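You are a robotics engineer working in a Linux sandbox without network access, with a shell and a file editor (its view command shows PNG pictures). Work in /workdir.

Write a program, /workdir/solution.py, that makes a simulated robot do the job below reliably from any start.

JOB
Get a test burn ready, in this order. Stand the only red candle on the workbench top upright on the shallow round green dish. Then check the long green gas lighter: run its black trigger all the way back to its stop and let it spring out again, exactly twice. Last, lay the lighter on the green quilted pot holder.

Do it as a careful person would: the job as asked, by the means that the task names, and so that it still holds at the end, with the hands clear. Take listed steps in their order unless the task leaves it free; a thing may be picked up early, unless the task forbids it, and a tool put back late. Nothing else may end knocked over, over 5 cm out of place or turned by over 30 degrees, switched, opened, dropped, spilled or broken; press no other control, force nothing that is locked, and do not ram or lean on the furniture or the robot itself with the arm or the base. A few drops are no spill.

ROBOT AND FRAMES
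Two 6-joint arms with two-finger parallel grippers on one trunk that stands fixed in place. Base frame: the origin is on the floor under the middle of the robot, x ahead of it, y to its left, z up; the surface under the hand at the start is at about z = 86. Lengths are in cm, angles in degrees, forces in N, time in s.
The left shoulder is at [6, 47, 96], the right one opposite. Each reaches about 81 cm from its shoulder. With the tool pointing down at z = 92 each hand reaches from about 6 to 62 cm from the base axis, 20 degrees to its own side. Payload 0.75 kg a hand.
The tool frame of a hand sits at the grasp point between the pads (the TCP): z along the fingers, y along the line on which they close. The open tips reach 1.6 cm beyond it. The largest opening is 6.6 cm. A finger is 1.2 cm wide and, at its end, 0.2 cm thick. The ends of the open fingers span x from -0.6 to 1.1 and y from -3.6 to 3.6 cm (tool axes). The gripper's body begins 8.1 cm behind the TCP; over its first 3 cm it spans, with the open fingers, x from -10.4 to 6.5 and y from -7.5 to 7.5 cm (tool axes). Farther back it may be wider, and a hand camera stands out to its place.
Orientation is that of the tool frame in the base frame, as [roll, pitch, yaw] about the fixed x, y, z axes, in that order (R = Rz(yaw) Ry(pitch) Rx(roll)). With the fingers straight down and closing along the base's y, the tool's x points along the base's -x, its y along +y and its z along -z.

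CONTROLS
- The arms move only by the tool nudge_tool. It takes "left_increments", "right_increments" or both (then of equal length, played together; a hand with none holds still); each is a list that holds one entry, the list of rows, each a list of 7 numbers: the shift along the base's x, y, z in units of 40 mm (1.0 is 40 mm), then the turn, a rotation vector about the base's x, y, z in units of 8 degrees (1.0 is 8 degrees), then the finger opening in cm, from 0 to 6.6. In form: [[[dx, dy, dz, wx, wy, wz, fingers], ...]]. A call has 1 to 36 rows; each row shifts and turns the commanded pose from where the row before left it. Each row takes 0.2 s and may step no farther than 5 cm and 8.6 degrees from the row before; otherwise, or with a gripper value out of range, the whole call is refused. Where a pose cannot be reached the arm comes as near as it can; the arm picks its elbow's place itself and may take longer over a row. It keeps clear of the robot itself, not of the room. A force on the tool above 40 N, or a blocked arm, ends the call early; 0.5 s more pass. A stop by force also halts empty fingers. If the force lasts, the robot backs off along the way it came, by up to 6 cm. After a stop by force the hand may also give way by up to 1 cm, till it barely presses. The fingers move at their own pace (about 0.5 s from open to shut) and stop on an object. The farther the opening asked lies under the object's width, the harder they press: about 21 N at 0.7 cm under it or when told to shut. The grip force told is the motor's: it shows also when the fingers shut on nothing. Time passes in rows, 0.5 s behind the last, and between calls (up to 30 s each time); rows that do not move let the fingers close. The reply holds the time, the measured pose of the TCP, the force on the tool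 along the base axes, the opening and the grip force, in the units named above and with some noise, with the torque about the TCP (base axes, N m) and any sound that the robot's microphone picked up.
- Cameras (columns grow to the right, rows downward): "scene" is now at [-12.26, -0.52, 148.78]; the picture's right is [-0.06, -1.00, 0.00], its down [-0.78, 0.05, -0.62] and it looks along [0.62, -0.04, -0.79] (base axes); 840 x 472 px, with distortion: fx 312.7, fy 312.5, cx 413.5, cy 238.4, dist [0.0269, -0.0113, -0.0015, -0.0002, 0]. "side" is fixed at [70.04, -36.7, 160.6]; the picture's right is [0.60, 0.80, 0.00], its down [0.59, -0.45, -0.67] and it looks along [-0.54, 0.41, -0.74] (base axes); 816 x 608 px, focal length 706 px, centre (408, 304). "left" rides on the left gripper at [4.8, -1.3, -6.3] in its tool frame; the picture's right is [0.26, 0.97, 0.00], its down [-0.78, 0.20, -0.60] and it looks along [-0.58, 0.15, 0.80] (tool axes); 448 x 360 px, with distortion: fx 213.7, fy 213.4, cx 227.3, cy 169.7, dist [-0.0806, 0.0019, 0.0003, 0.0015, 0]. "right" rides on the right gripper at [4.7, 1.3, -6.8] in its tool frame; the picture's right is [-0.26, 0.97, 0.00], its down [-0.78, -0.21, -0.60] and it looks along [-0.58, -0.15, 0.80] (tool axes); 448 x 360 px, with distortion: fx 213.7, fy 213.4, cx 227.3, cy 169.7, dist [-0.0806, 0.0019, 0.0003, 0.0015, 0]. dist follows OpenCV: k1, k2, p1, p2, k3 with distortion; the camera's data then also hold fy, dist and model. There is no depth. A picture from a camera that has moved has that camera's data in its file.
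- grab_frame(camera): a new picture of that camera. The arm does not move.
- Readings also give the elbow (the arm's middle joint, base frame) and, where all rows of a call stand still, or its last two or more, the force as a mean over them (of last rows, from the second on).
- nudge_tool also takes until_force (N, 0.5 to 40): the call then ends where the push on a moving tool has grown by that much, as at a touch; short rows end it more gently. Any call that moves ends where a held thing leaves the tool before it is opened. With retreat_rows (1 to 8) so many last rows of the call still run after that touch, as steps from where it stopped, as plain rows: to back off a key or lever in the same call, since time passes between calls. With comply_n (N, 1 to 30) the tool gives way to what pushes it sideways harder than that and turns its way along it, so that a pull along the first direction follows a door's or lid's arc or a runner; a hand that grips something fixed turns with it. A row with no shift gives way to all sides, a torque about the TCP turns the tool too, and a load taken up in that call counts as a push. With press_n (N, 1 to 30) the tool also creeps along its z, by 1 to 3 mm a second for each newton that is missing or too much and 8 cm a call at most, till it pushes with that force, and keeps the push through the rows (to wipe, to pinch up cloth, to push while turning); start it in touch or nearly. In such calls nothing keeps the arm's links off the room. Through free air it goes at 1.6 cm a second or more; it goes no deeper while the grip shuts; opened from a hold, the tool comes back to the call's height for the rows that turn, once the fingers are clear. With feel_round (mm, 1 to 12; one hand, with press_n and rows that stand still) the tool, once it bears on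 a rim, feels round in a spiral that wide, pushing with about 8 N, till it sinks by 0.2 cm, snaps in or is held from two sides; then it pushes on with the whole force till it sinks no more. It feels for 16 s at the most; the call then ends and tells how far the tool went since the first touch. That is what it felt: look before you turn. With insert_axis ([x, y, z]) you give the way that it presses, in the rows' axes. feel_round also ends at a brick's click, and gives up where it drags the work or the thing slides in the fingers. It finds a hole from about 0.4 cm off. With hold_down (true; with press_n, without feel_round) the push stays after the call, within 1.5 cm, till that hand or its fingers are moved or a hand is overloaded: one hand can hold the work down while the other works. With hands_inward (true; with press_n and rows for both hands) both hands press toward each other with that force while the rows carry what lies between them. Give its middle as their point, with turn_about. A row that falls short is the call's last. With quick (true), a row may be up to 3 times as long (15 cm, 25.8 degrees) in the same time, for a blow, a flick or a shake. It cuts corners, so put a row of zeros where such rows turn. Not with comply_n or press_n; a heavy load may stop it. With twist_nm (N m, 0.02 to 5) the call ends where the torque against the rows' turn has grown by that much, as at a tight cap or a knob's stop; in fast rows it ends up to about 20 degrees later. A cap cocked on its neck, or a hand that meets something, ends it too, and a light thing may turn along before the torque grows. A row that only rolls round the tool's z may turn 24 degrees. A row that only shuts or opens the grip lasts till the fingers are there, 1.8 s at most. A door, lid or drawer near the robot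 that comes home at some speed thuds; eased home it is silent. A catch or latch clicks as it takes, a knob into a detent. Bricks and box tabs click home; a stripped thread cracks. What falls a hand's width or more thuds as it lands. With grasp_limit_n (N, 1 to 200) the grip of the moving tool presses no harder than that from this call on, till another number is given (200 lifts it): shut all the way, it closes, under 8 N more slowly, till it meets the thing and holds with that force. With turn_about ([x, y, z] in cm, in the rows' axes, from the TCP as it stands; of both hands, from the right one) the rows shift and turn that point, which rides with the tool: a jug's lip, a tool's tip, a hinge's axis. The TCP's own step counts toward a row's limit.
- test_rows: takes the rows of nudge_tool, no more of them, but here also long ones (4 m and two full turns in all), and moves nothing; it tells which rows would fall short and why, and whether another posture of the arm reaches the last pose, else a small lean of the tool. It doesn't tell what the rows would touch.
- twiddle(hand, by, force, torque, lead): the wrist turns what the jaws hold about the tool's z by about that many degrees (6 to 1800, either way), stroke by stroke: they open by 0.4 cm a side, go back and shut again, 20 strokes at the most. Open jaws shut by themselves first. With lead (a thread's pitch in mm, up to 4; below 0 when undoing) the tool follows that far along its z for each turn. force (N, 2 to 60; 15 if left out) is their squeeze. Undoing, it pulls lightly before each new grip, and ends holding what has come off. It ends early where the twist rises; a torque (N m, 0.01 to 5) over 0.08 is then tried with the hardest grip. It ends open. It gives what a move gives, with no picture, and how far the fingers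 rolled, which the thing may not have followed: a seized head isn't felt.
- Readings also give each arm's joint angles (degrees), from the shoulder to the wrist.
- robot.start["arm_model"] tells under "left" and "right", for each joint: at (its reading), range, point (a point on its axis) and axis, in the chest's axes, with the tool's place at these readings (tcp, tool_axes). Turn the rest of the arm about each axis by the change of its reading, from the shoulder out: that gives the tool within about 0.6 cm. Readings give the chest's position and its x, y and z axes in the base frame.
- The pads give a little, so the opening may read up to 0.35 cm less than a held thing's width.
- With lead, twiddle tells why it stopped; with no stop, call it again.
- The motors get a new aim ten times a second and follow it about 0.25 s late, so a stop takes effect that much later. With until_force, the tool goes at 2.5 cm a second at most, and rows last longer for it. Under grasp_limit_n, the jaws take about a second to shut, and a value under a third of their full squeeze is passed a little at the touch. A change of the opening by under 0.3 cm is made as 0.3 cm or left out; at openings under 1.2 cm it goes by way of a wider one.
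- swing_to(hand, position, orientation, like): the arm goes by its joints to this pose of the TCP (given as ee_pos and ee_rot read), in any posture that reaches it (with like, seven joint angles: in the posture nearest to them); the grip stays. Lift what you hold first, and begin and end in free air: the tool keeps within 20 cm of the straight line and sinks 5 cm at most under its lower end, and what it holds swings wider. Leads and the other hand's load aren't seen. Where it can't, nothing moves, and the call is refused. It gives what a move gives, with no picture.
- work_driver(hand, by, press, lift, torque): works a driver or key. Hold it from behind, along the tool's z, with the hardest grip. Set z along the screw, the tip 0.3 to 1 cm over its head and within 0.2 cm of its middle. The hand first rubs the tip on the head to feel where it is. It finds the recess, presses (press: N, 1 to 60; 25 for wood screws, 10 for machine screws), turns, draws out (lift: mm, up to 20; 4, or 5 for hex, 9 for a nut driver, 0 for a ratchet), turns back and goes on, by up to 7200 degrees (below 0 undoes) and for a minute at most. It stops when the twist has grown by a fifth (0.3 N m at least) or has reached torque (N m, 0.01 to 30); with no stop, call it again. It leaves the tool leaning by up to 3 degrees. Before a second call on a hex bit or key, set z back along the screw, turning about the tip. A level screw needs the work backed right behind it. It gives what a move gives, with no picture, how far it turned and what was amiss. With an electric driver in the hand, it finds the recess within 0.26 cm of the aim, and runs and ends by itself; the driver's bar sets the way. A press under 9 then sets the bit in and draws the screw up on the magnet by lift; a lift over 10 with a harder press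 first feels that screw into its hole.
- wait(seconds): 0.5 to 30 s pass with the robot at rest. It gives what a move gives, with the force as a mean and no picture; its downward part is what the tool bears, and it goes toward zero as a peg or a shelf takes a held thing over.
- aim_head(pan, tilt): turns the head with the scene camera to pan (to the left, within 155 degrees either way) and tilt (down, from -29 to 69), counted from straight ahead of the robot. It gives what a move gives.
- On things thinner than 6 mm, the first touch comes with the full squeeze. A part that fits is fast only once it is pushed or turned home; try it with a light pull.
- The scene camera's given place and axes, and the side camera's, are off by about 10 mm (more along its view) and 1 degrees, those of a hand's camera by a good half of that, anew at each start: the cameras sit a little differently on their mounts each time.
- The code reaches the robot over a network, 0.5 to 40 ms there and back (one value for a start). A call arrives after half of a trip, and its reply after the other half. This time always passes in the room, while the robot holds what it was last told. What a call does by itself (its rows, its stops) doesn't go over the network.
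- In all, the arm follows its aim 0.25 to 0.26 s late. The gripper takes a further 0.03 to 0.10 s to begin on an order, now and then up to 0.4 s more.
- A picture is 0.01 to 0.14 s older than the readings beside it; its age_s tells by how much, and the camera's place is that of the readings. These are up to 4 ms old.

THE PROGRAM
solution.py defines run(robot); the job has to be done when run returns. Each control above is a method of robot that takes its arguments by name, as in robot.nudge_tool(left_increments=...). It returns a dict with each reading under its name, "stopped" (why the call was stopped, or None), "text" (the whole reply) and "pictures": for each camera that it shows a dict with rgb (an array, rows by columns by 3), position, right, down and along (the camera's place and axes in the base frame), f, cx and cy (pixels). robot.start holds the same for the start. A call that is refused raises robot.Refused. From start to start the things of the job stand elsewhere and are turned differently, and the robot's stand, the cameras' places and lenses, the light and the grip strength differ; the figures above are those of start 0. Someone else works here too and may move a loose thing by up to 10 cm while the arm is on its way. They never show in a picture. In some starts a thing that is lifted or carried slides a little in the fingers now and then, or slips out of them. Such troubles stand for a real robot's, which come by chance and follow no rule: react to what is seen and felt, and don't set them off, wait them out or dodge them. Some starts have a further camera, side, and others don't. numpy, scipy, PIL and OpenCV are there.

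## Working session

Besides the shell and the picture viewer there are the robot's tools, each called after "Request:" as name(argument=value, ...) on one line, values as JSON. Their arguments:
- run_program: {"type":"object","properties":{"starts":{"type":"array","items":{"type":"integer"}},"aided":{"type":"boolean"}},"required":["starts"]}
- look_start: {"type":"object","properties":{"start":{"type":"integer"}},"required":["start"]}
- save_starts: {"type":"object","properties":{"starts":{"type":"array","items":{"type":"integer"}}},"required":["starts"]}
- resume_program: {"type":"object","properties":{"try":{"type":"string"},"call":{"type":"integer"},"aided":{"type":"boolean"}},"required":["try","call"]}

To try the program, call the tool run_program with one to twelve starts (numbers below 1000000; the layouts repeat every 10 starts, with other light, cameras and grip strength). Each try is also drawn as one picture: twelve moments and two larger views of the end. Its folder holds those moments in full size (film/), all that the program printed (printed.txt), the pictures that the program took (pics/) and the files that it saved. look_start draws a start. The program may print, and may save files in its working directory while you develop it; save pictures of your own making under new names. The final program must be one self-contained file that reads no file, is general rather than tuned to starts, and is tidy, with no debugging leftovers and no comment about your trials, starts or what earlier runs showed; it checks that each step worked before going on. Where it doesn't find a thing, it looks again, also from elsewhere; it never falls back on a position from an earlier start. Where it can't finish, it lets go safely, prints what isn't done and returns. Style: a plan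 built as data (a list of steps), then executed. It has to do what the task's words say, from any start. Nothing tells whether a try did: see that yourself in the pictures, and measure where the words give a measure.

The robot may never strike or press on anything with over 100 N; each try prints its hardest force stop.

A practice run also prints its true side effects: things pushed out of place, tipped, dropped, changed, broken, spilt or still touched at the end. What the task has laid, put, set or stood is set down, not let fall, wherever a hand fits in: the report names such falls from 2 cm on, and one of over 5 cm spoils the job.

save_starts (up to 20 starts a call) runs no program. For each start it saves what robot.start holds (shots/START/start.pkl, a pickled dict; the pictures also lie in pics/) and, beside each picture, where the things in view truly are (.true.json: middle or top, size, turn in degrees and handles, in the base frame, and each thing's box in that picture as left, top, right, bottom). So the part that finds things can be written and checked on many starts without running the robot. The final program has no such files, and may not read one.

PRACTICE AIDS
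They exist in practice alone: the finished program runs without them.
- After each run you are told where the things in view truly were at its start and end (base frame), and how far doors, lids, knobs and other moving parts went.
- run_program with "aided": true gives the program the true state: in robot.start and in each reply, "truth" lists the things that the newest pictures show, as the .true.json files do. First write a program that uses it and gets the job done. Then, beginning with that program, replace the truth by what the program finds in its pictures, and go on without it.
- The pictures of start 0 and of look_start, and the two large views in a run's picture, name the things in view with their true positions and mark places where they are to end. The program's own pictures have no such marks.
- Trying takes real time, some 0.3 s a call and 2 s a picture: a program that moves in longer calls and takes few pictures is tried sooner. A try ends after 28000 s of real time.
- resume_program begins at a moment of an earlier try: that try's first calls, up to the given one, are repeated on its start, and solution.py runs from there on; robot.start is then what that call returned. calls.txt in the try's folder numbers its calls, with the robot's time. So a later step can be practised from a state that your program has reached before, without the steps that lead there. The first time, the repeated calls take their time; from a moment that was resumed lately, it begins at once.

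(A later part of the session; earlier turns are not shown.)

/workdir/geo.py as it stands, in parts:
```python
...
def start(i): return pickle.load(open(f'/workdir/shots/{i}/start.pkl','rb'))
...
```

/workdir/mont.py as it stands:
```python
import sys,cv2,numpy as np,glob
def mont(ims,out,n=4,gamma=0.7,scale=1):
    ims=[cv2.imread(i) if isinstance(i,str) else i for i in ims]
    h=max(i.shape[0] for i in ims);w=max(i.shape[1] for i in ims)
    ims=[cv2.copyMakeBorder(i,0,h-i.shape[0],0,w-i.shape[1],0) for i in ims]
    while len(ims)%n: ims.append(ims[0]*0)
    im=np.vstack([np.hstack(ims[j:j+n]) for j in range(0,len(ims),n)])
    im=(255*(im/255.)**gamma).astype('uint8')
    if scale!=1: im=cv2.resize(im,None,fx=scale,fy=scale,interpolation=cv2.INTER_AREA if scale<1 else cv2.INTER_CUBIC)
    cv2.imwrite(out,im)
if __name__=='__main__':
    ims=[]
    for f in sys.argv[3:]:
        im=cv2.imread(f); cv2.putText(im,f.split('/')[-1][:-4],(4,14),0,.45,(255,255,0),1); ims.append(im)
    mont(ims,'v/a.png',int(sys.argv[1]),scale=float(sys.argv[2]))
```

Request:
run_program(starts=[3], aided=true)

```text
start 3: the program ran to its end; ended at 103 s after 144 calls; force stops 0; side effects: none; picture: runs/004_start3/film.png
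truly, at the start (base frame, cm): red candle middle [46.4, 0.1, 89.2], turned 80.0 degrees; candle dish middle [31.6, -19.4, 86.8], turned 133.0 degrees; lighter trigger middle [37.3, -0.8, 88.4], slid to -0.0 (shut 0.0, open 0.5); long gas lighter middle [37.2, 0.9, 87.0], turned 2.0 degrees; pot holder middle [40.4, 42.5, 86.6], turned 29.0 degrees; kitchen scale tare button middle [47.9, -20.1, 87.9], slid to -0.0 (shut 0.0, open 0.2); wicked tealight cup middle [50.3, 13.5, 87.3], turned -90.0 degrees; wicked tealight cup middle [50.7, 7.7, 87.3], turned -90.0 degrees; nail middle [57.7, 25.2, 90.2], turned -90.0 degrees; kitchen scale middle [56.8, -15.0, 86.9], turned -93.0 degrees; wicked tealight cup middle [56.5, 13.5, 87.3], turned -90.0 degrees; nail middle [57.7, 30.8, 90.2], turned -90.0 degrees; second mould cavity middle [57.7, 25.2, 87.1], slid to -0.0 (shut 0.0, open 0.0); wicked tealight cup middle [56.9, 7.7, 87.3], turned -90.0 degrees; silicone candle mould middle [60.5, 28.0, 89.4], turned -90.0 degrees; first mould cavity middle [57.7, 30.8, 87.1], slid to -0.0 (shut 0.0, open 0.0)
truly, at the end (base frame, cm): red candle middle [46.4, 0.1, 89.2], turned 80.0 degrees; candle dish middle [31.6, -19.4, 86.8], turned 133.0 degrees; lighter trigger middle [40.2, 45.0, 89.5], slid to -0.0 (shut 0.0, open 0.5); long gas lighter middle [40.1, 46.8, 88.1], turned 6.0 degrees; pot holder middle [40.4, 42.5, 86.6], turned 29.0 degrees; enamel saucepan middle [65.6, 74.5, 90.4], turned 52.0 degrees; tool drawer middle [48.3, 69.7, 73.1], slid to 0.0 (shut 0.0, open 38.0)
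truly, parts that move: lighter trigger slides from 0 (shut) to 5 (open) mm: -0 at the start, -0 to 1.7 on the way, -0 at the end; kitchen scale tare button slides from 0 (shut) to 2 (open) mm: -0 at the start, -0 to -0 on the way, -0 at the end; second mould cavity slides from 0 (shut) to 0 (open) mm: -0 at the start, -0 to -0 on the way, -0 at the end; first mould cavity slides from 0 (shut) to 0 (open) mm: -0 at the start, -0 to -0 on the way, -0 at the end; tool drawer slides from 0 (shut) to 380 (open) mm: 0 at the start, 0 to 0 on the way, 0 at the end; packing drawer slides from 0 (shut) to 380 (open) mm: 0 at the start, 0 to 0 on the way, 0 at the end
as lighter', 'centre': [36.8, 1.0, 87.8], 'size': [2.6, 21.0, 2.0], 'yaw': 3.0, 'tilt': 0, 'foot_top_z': [86.8, 88.9]}
lift 81.7 [37.01, -3.23, 90.01] [179.8, 0.4, 92.1] [-7.0, 12.1, 0.1] 2.5 32.7 None -0.0 [36.9, -0.7, 89.2] []
over 86.3 [40.25, 42.52, 92.62] [-179.6, 0.1, 91.8] [16.8, -1.4, -1.8] 2.5 32.9 None -0.0 [39.9, 44.9, 91.9] []
{'name': 'long gas lighter', 'centre': [39.8, 46.6, 90.4], 'size': [2.6, 21.0, 2.0], 'yaw': 5.0, 'tilt': 3, 'foot_top_z': [89.0, 91.8]}
set 87.0 [40.27, 42.64, 92.39] [-179.9, 0.1, 92.0] [14.4, -2.8, -1.0] 2.5 33.1 None -0.0 [39.9, 45.0, 91.7] []
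      [39.9, 46.7, 90.2] 3
set 87.7 [40.34, 42.63, 92.3] [179.8, 0.2, 92.0] [11.7, -0.5, 1.1] 2.5 32.6 None -0.0 [40.0, 45.0, 91.6] []
      [39.9, 46.7, 90.1] 3
set 88.5 [40.35, 42.68, 92.19] [179.5, 0.2, 92.0] [9.6, -2.5, 1.6] 2.5 33.0 None -0.0 [40.1, 45.1, 91.4] []
      [40.0, 46.7, 90.0] 4
set 89.2 [40.27, 42.69, 91.91] [179.4, 0.2, 92.0] [8.9, -2.3, 2.5] 2.5 33.2 None -0.0 [40.0, 45.1, 91.2] []
      [39.9, 46.7, 89.7] 4
set 89.9 [40.33, 42.69, 91.82] [179.0, 0.3, 92.0] [6.1, -0.9, 2.8] 2.5 33.1 None -0.0 [40.0, 45.1, 91.1] []
      [40.0, 46.7, 89.6] 4
set 90.6 [40.34, 42.69, 91.65] [178.8, 0.3, 92.0] [3.2, 0.0, 5.1] 2.5 33.1 None -0.0 [40.0, 45.1, 90.9] []
      [40.0, 46.7, 89.5] 4
set 91.3 [40.37, 42.7, 91.56] [178.5, 0.4, 92.0] [1.7, -0.2, 5.5] 2.5 33.5 None -0.0 [40.1, 45.1, 90.8] []
      [40.0, 46.7, 89.4] 4
set 92.0 [40.41, 42.69, 91.34] [178.4, 0.4, 92.0] [0.4, 0.8, 7.1] 2.5 32.4 None -0.0 [40.1, 45.1, 90.6] []
      [40.1, 46.7, 89.2] 5
set 92.7 [40.39, 42.67, 91.07] [178.4, 0.4, 92.0] [0.7, -1.1, 6.2] 2.5 33.0 None -0.0 [40.1, 45.1, 90.3] []
      [40.0, 46.7, 88.9] 5
set 93.5 [40.32, 42.7, 90.77] [178.5, 0.4, 92.0] [1.1, -0.3, 6.4] 2.5 33.1 None -0.0 [40.0, 45.1, 90.0] []
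      [40.0, 46.8, 88.6] 4
set 94.2 [40.34, 42.71, 90.45] [178.4, 0.4, 92.0] [1.0, -0.6, 6.7] 2.5 32.8 None -0.0 [40.1, 45.1, 89.7] []
      [40.0, 46.8, 88.2] 5
set 94.9 [40.37, 42.72, 90.3] [178.2, 0.4, 92.0] [1.8, -2.1, 8.3] 2.5 32.7 None -0.0 [40.1, 45.1, 89.6] []
      [40.0, 46.8, 88.2] 4
set 95.6 [40.39, 42.66, 90.12] [178.1, 0.5, 92.0] [0.7, 0.0, 11.0] 2.5 32.5 None -0.0 [40.1, 45.1, 89.5] []
      [40.0, 46.8, 88.1] 3
set 96.3 [40.43, 42.67, 90.07] [177.9, 0.5, 92.0] [-0.7, 0.3, 17.3] 2.5 32.9 None -0.0 [40.2, 45.1, 89.5] []
      [40.0, 46.8, 88.1] 2
set 97.0 [40.5, 42.68, 90.02] [177.7, 0.5, 92.0] [1.3, 0.3, 21.5] 2.5 32.6 None -0.0 [40.2, 45.1, 89.5] []
      [40.1, 46.8, 88.1] 2
```

```bash
cd /workdir; grep -v "^      " runs/004_start3/printed.txt | grep -v "^set" | head -48 | cut -c1-150; ls runs/004_start3/pics/*.png | wc -l; python3 mont.py 5 0.85 $(ls runs/004_start3/pics/*[t].png | tail -n +5 | head -30)
```

```text
grip 19.1 [43.88, -5.92, 99.4] [-179.9, 0.0, -148.2] [-2.6, -4.2, 2.1] 0.0 25.1 None -0.0 [37.3, -0.8, 88.4] []
{'name': 'red candle', 'centre': [46.4, 0.1, 89.2], 'size': [3.8, 3.8, 6.4], 'yaw': 80.0, 'tilt': 0, 'foot_top_z': [86.0, 92.4]}
{'name': 'red candle', 'centre': [46.4, 0.1, 89.2], 'size': [3.8, 3.8, 6.4], 'yaw': 80.0, 'tilt': 0, 'foot_top_z': [86.0, 92.4]}
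lift 19.8 [43.85, -5.9, 99.4] [-179.9, 0.0, -148.2] [-2.5, -2.6, 0.1] 0.0 25.2 None -0.0 [37.3, -0.8, 88.4] []
over 22.6 [31.51, -19.44, 94.87] [179.9, -0.2, -144.6] [11.2, 14.1, 1.5] 0.0 24.9 None -0.0 [37.3, -0.8, 88.4] []
{'name': 'red candle', 'centre': [46.4, 0.1, 89.2], 'size': [3.8, 3.8, 6.4], 'yaw': 80.0, 'tilt': 0, 'foot_top_z': [86.0, 92.4]}
{'name': 'red candle', 'centre': [46.4, 0.1, 89.2], 'size': [3.8, 3.8, 6.4], 'yaw': 80.0, 'tilt': 0, 'foot_top_z': [86.0, 92.4]}
press 52.2 [37.22, -1.26, 91.99] [180.0, 0.2, 92.0] [2.0, -4.4, -3.9] 0.0 25.7 None -0.0 [37.3, -0.8, 88.4] []
press 52.9 [37.26, -1.23, 91.62] [180.0, 0.2, 92.0] [21.0, -31.8, 2.6] 0.0 25.7 None -0.0 [37.3, -0.8, 88.4] []
press 53.6 [37.24, -1.2, 91.39] [180.0, 0.1, 92.0] [19.8, -32.8, 2.5] 0.0 25.6 None -0.0 [37.3, -0.8, 88.4] []
press 54.4 [37.26, -1.21, 91.32] [180.0, 0.2, 92.0] [13.0, -20.1, -0.7] 0.0 25.8 None -0.0 [37.3, -0.8, 88.4] []
press 55.1 [37.19, -1.07, 90.98] [180.0, 0.2, 92.0] [19.9, -32.2, 1.8] 0.0 25.7 None -0.0 [37.3, -0.8, 88.4] []
press 55.8 [37.22, -1.07, 90.75] [180.0, 0.2, 92.0] [20.2, -33.3, 2.8] 0.0 26.0 None -0.0 [37.3, -0.8, 88.4] []
press 56.5 [37.23, -1.09, 90.62] [180.0, 0.2, 92.0] [20.6, -32.2, 1.4] 0.0 25.8 None -0.0 [37.3, -0.8, 88.4] []
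press 57.2 [37.26, -1.11, 90.49] [179.9, 0.3, 92.0] [20.5, -29.4, 2.2] 0.0 25.7 None -0.0 [37.3, -0.8, 88.4] []
press 58.0 [37.26, -1.15, 90.46] [179.8, 0.4, 92.0] [19.6, -29.9, 2.1] 0.0 25.8 None -0.0 [37.3, -0.8, 88.4] []
press 58.7 [37.25, -1.13, 90.46] [179.8, 0.6, 92.0] [12.8, -19.1, 1.1] 0.0 25.9 None -0.0 [37.3, -0.8, 88.4] []
press 59.4 [37.26, -1.15, 90.46] [179.7, 0.7, 92.0] [18.2, -28.8, 5.7] 0.0 26.0 None -0.0 [37.3, -0.8, 88.4] []
press 60.1 [37.29, -1.2, 90.46] [179.6, 0.9, 92.0] [17.5, -27.7, 7.3] 0.0 25.7 None -0.0 [37.3, -0.9, 88.4] []
press 60.8 [37.29, -1.2, 90.46] [179.4, 1.2, 92.0] [17.0, -27.0, 6.5] 0.0 26.3 None -0.0 [37.3, -0.9, 88.4] []
press 61.6 [37.29, -1.2, 90.46] [179.4, 1.2, 92.0] [12.3, -20.7, 6.0] 0.0 25.8 None -0.0 [37.3, -0.9, 88.4] []
press 62.3 [37.29, -1.2, 90.44] [179.3, 1.3, 92.0] [15.9, -25.8, 8.6] 0.0 26.4 None 0.03 [37.3, -0.9, 88.4] []
press 63.0 [37.31, -1.21, 90.39] [179.2, 1.4, 92.0] [16.3, -24.9, 8.6] 0.0 25.9 None 0.06 [37.3, -0.9, 88.3] []
press 63.7 [37.32, -1.23, 90.37] [179.1, 1.6, 92.0] [15.4, -23.6, 10.3] 0.0 26.1 None 0.09 [37.4, -0.9, 88.3] []
press 64.4 [37.35, -1.26, 90.31] [179.0, 1.8, 92.0] [14.1, -23.1, 10.8] 0.0 26.0 None 0.12 [37.4, -0.9, 88.3] []
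press 65.1 [37.35, -1.25, 90.3] [178.9, 2.0, 92.0] [15.0, -23.3, 11.1] 0.0 24.7 None 0.13 [37.4, -0.9, 88.3] []
press 65.9 [37.35, -1.25, 90.27] [178.8, 2.1, 92.0] [13.5, -22.9, 12.3] 0.0 25.5 None 0.17 [37.4, -0.9, 88.2] []
rel 66.6 [37.35, -1.25, 90.27] [178.8, 2.1, 92.0] [1.6, -3.1, 5.1] 0.0 25.8 None 0.17 [37.4, -0.9, 88.2] []
rel 67.3 [37.34, -1.25, 90.36] [178.9, 2.1, 92.0] [-3.2, 4.7, 0.6] 0.0 26.2 None 0.08 [37.4, -0.9, 88.3] []
rel 68.0 [37.23, -1.11, 90.52] [179.2, 1.6, 92.0] [-13.8, 19.4, -4.9] 0.0 25.4 None -0.0 [37.3, -0.8, 88.4] []
rel 68.8 [37.26, -1.16, 91.11] [179.0, 1.8, 92.0] [-14.7, 21.3, -5.8] 0.0 26.2 None -0.0 [37.3, -0.8, 88.4] []
rel 69.5 [37.23, -1.11, 91.15] [179.1, 1.6, 92.0] [-14.1, 20.9, -5.9] 0.0 26.2 None -0.0 [37.3, -0.8, 88.4] []
rel 70.2 [37.28, -1.17, 91.62] [179.0, 1.8, 92.0] [-14.7, 21.7, -5.5] 0.0 26.1 None -0.0 [37.3, -0.8, 88.4] []
rel 70.9 [37.27, -1.15, 91.9] [179.0, 1.8, 92.0] [-15.0, 21.3, -6.1] 0.0 25.6 None -0.0 [37.3, -0.8, 88.4] []
rel 71.6 [37.27, -1.14, 92.26] [179.0, 1.8, 92.0] [-15.3, 21.8, -6.0] 0.0 25.6 None -0.0 [37.3, -0.8, 88.4] []
rel 72.3 [37.27, -1.13, 92.26] [179.1, 1.7, 92.0] [-1.3, 1.2, -0.9] 0.0 25.7 None -0.0 [37.3, -0.8, 88.4] []
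rel 73.0 [37.21, -1.04, 92.49] [179.2, 1.5, 92.0] [-12.8, 18.2, -6.5] 0.0 26.1 None -0.0 [37.3, -0.8, 88.4] []
dn 76.3 [37.37, -2.15, 94.15] [179.4, 1.4, 92.0] [-5.5, 8.2, 2.0] 6.58 0.0 None -0.0 [37.3, -0.8, 88.4] []
dn 77.9 [37.21, -2.76, 92.09] [179.4, 1.0, 92.0] [-8.1, 13.6, -0.3] 6.58 0.0 None -0.0 [37.3, -0.8, 88.4] []
dn 79.7 [37.11, -3.4, 89.14] [179.8, 0.4, 92.1] [-9.2, 15.0, -0.1] 6.58 0.0 None -0.0 [37.3, -0.8, 88.4] []
grip 80.8 [37.12, -3.43, 89.16] [179.7, 0.6, 92.1] [3.3, -3.8, 7.2] 2.5 32.5 None -0.0 [37.0, -0.9, 88.4] []
{'name': 'long gas lighter', 'centre': [36.8, 1.0, 87.8], 'size': [2.6, 21.0, 2.0], 'yaw': 3.0, 'tilt': 0, 'foot_top_z': [86.8, 88.9]}
lift 81.7 [37.01, -3.23, 90.01] [179.8, 0.4, 92.1] [-7.0, 12.1, 0.1] 2.5 32.7 None -0.0 [36.9, -0.7, 89.2] []
over 86.3 [40.25, 42.52, 92.62] [-179.6, 0.1, 91.8] [16.8, -1.4, -1.8] 2.5 32.9 None -0.0 [39.9, 44.9, 91.9] []
{'name': 'long gas lighter', 'centre': [39.8, 46.6, 90.4], 'size': [2.6, 21.0, 2.0], 'yaw': 5.0, 'tilt': 3, 'foot_top_z': [89.0, 91.8]}
45
```

View /workdir/v/a.png

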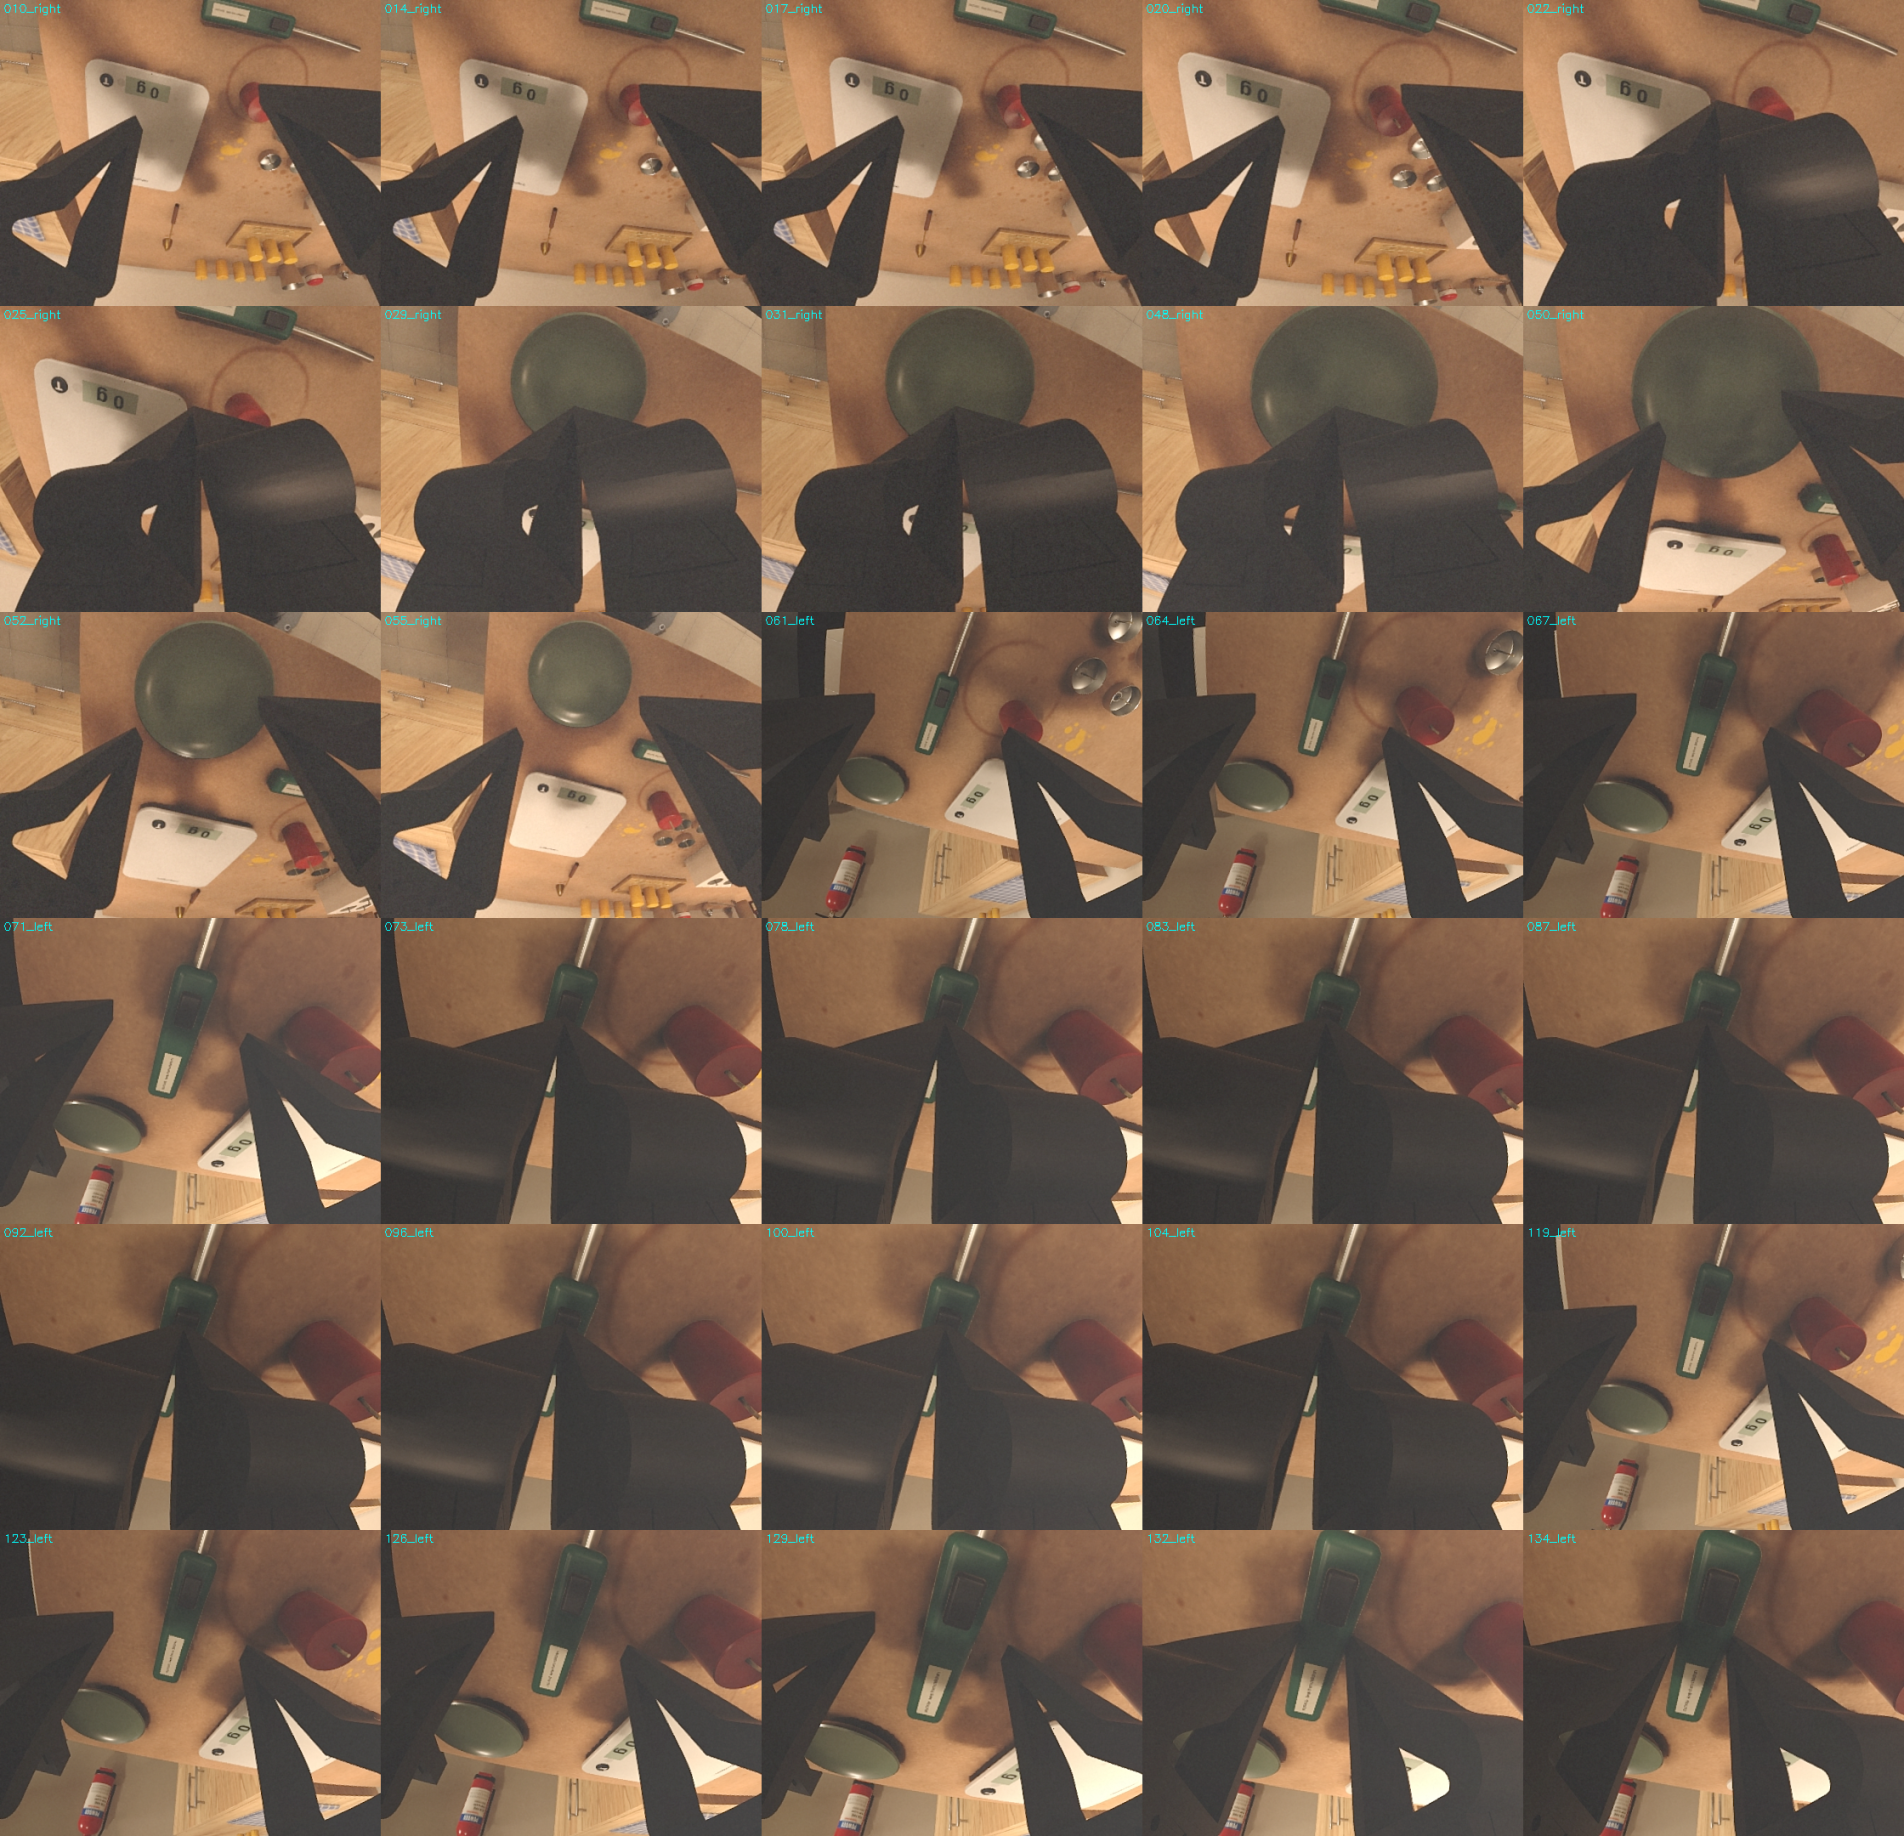

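```bash
cd /workdir; cat > solution.py <<'EOF'
import numpy as np, pickle
from scipy.spatial.transform import Rotation as Rot
LOG=[];MOV=[]
UP=np.array([0,0,1.])
def rv(v): return Rot.from_rotvec(v,degrees=True).as_matrix()
def lg(R): return Rot.from_matrix(R).as_rotvec(degrees=True)
def wrap(a): return (a+180)%360-180
def hd(a): return np.array([np.cos(np.radians(a)),np.sin(np.radians(a)),0])
def orient(head,lean=0,toward=None):
    toward=head if toward is None else toward
    return rv(np.cross(hd(toward),UP)*lean)@np.array([-hd(head),hd(head+90),-UP]).T
def split(R):
    c=np.cross(-UP,R[:,2]);s=np.linalg.norm(c);t=c/max(s,1e-9)*np.degrees(np.arctan2(s,-R[2,2]));x=-(rv(-t)@R)[:,0]
    return np.degrees(np.arctan2(x[1],x[0])),t
def fk(m,q):
    R=np.eye(3);t=np.array([0,0,96.]);A=[];P=[]
    for a,p,d in zip(np.array(m['axis']),np.array(m['point']),np.array(q)-m['at']):
        A.append(R@a);P.append(R@p+t);Q=rv(a*d);t=t+R@(p-Q@p);R=R@Q
    return R@m['tcp']+t,R@np.array(m['tool_axes']).T,np.array(A),np.array(P)
K=np.array([43,265,1,227,10.4,37.1,10.4])
TIP=np.array([.29,0,1.6])
def run(robot):
  try: run2(robot)
  finally: pickle.dump((LOG,MOV,robot.start['arm_model']),open('log.pkl','wb'))
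def run2(robot):
    S={'r':robot.start,'left':6.6,'right':6.6,'T':{t['name']:t for t in robot.start['truth']},'tag':''}
    SH={'left':np.array([6,47,96.]),'right':np.array([6,-47,96.])}
    def upd(r):
        for t in r.get('truth',[]): S['T'][t['name']]=t
    def pose(h): r=S['r'];return np.array(r[h+'_ee_pos']),Rot.from_euler('xyz',r[h+'_ee_rot'],degrees=True).as_matrix()
    def bearing(h,p): d=p-SH[h];return np.degrees(np.arctan2(d[1],d[0]))
    def show(tag,h):
        r=S['r'];T=S['T']
        print(tag,r['t'],r[h+'_ee_pos'],r[h+'_ee_rot'],r[h+'_ft_force'],r[h+'_opening'],r[h+'_gripper_force'],r['stopped'],T['lighter trigger']['now'],T['lighter trigger']['centre'],[l for l in r['text'].split('\n') if not l.startswith(('left','right','chest','head','t:'))],file=F)
    F=open('out.txt','w')
    def slim(r): return {k:v for k,v in r.items() if k not in('truth','pictures')}
    MOV.append(dict(r=slim(robot.start)))
    def nudge(h,rows,**k):
        S['r']=robot.nudge_tool(**{h+'_increments':[[list(map(float,x)) for x in rows]]},**k);upd(S['r'])
        MOV.append(dict(h=h,rows=rows,r=slim(S['r']),T=dict(S['T']),tag=S['tag']))
        if S['r']['stopped']: show('STOP',h)
    def shift(h,d,w=(0,0,0),step=3,**k):
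        d=np.array(d,float);w=np.array(w,float)
        n=int(max(1,np.ceil(np.linalg.norm(d)/step),np.ceil(np.linalg.norm(w)/7)))
        nudge(h,[list(d/n/4)+list(w/n/8)+[S[h]]]*n,**k)
    def go(h,p,R,n=2,step=1.5):
        p=np.array(p,float)
        for i in range(n):
            P,Q=pose(h);a,ta=split(Q);b,tb=split(R);ba,bb=bearing(h,P),bearing(h,p)
            a=ba+wrap(a-ba);b=bb+wrap(b-bb)
            N=int(np.ceil(max(1,np.linalg.norm(p-P)/step,(abs(b-a)+np.linalg.norm(tb-ta))/7.5)));rows=[]
            for j in range(1,N+1):
                s=j/N;Q2=rv(ta+s*(tb-ta))@orient(a+s*(b-a));rows.append(list((p-P)/N/4)+list(lg(Q2@Q.T)/8)+[S[h]]);Q=Q2
            for j in range(0,N,36): nudge(h,rows[j:j+36])
    def grip(h,o): S[h]=o;shift(h,[0,0,0])
    def pic(c,tag):
        r=robot.grab_frame(camera=c);upd(r);LOG.append(dict(tag=tag,cam=c,p=r['pictures'][c],r=slim(S['r']),T=dict(S['T'])))
    def lean(h,p,head,toward,lim):
        for l in range(0,56):
            if np.linalg.norm(p-20*orient(head,l,toward)[:,2]-SH[h])<lim: break
        return l
    T=S['T']
    def park(h): go(h,[30,66 if h=='left' else -60,106],orient(0),1,3.5)
    park('left');park('right')
    S['r']=robot.aim_head(pan=5,tilt=52);pic('scene','survey');pic('left','park');pic('right','park')
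    h='right';G=np.array([.25,0,.8])
    c=np.array(T['red candle']['centre']);b=bearing(h,c);l=lean(h,c+UP,b,b,55.5);R=orient(b,l);print('lean',l)
    for z in (11,6,3.5,0):
        c=np.array(T['red candle']['centre']);c[2]=89.7;go(h,c-R@G-R[:,2]*z,R,3,3 if z>10 else 1);pic(h,'candle')
    grip(h,0);show('grip',h);pic(h,'held');print(T['red candle'],file=F)
    go(h,c-R@G+5*UP-hd(b),R,1,1);pic(h,'held');pic('scene','held');print(T['red candle'],file=F);show('lift',h)
    d=np.array(T['candle dish']['centre']);d[2]=94.7;R=orient(bearing(h,d),l);go(h,d-R@G,R);pic(h,'held');pic('scene','held');show('over',h);print(T['red candle'],file=F)
    d=np.array(T['candle dish']['centre']);d[2]=91.7;go(h,d-R@G,R,2);pic(h,'held');S['tag']='set'
    for i in range(12):
        shift(h,[0,0,-.3]);show('set',h);print('     ',T['red candle']['centre'],T['red candle']['tilt'],file=F)
        if S['r'][h+'_ft_force'][2]>17:break
    S['tag']=''
    pic(h,'held');grip(h,6.6);pic(h,'placed');shift(h,-6*R[:,2]);pic(h,'placed');shift(h,[0,0,6]);pic(h,'placed');print(T['red candle'],file=F)
    park(h);pic('scene','survey')
    h='left';L=T['long gas lighter'];head=L['yaw']-90;c=np.array(T['lighter trigger']['handles'][0]);b=bearing(h,c)
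    if abs(wrap(head-b))>150: head+=180
    l=lean(h,c+1.6*UP,head,b,53);R=orient(head,l,b);print('lean',l,wrap(head-b))
    for z in (10,5,2.5,1.2):
        c=np.array(T['lighter trigger']['handles'][0]);go(h,c-R@TIP+z*UP,R,3,3 if z>9 else 1);pic(h,'lighter')
    grip(h,0);pic(h,'shut');S['tag']='app'
    for i in range(5): shift(h,[0,0,-.3]);show('app',h)
    m=robot.start['arm_model'][h];q=np.array(S['r'][h+'_joint angles']);P,Q,A,O=fk(m,q)
    J=np.cross(A,P+Q@TIP-O)/100;dq=np.degrees(J@-UP/K)*2;S['tag']='press';back=[]
    for i in range(20):
        q=q+dq;P2,Q2,_,_=fk(m,q);shift(h,P2-P,lg(Q2@Q.T));back.append((P-P2,-lg(Q2@Q.T)));P,Q=P2,Q2;show('press',h)
        if np.linalg.norm(S['r'][h+'_ft_force'])>34 or S['r']['stopped']:break
    pic(h,'press');S['tag']='rel'
    for d,w in back[::-1]:
        shift(h,d,w);show('rel',h)
    S['tag']=''
    shift(h,[0,0,3]);grip(h,6.6);pic(h,'lighter')
    L=T['long gas lighter'];ax=hd(L['yaw']+90);c=np.array(L['centre'])-4.5*ax;c[2]=86.6;head+=(L['yaw']+90-head+90)%180-90
    tw=head if abs(wrap(head-b))<90 else head+180
    l=lean(h,c+2*UP,head,tw,55);R=orient(head,l,tw);print('lean',l)
    for z in (5,2.5,0): go(h,c-R@TIP+z*UP,R,3,1);pic(h,'lighter');show('dn',h)
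    grip(h,0);show('grip',h);pic(h,'lheld');shift(h,[0,0,5],step=1);pic(h,'lheld');print(T['long gas lighter'],file=F);show('lift',h)
    d=np.array(T['pot holder']['centre']);d[2]=91;R=rv(UP*(bearing(h,d)-b))@R;go(h,d-R@TIP,R);pic(h,'lheld');pic('scene','lheld');show('over',h);print(T['long gas lighter'],file=F)
    d=np.array(T['pot holder']['centre']);d[2]=89;go(h,d-R@TIP,R);S['tag']='lset'
    for i in range(12):
        shift(h,[0,0,-.3]);show('set',h);print('     ',T['long gas lighter']['centre'],T['long gas lighter']['tilt'],file=F)
        if S['r'][h+'_ft_force'][2]>17:break
    S['tag']=''
    grip(h,6.6);shift(h,[0,0,8]);pic(h,'lplaced');park(h);pic('scene','end');F.close()
EOF
cp solution.py explore2.py
```

```text
(no output)
```

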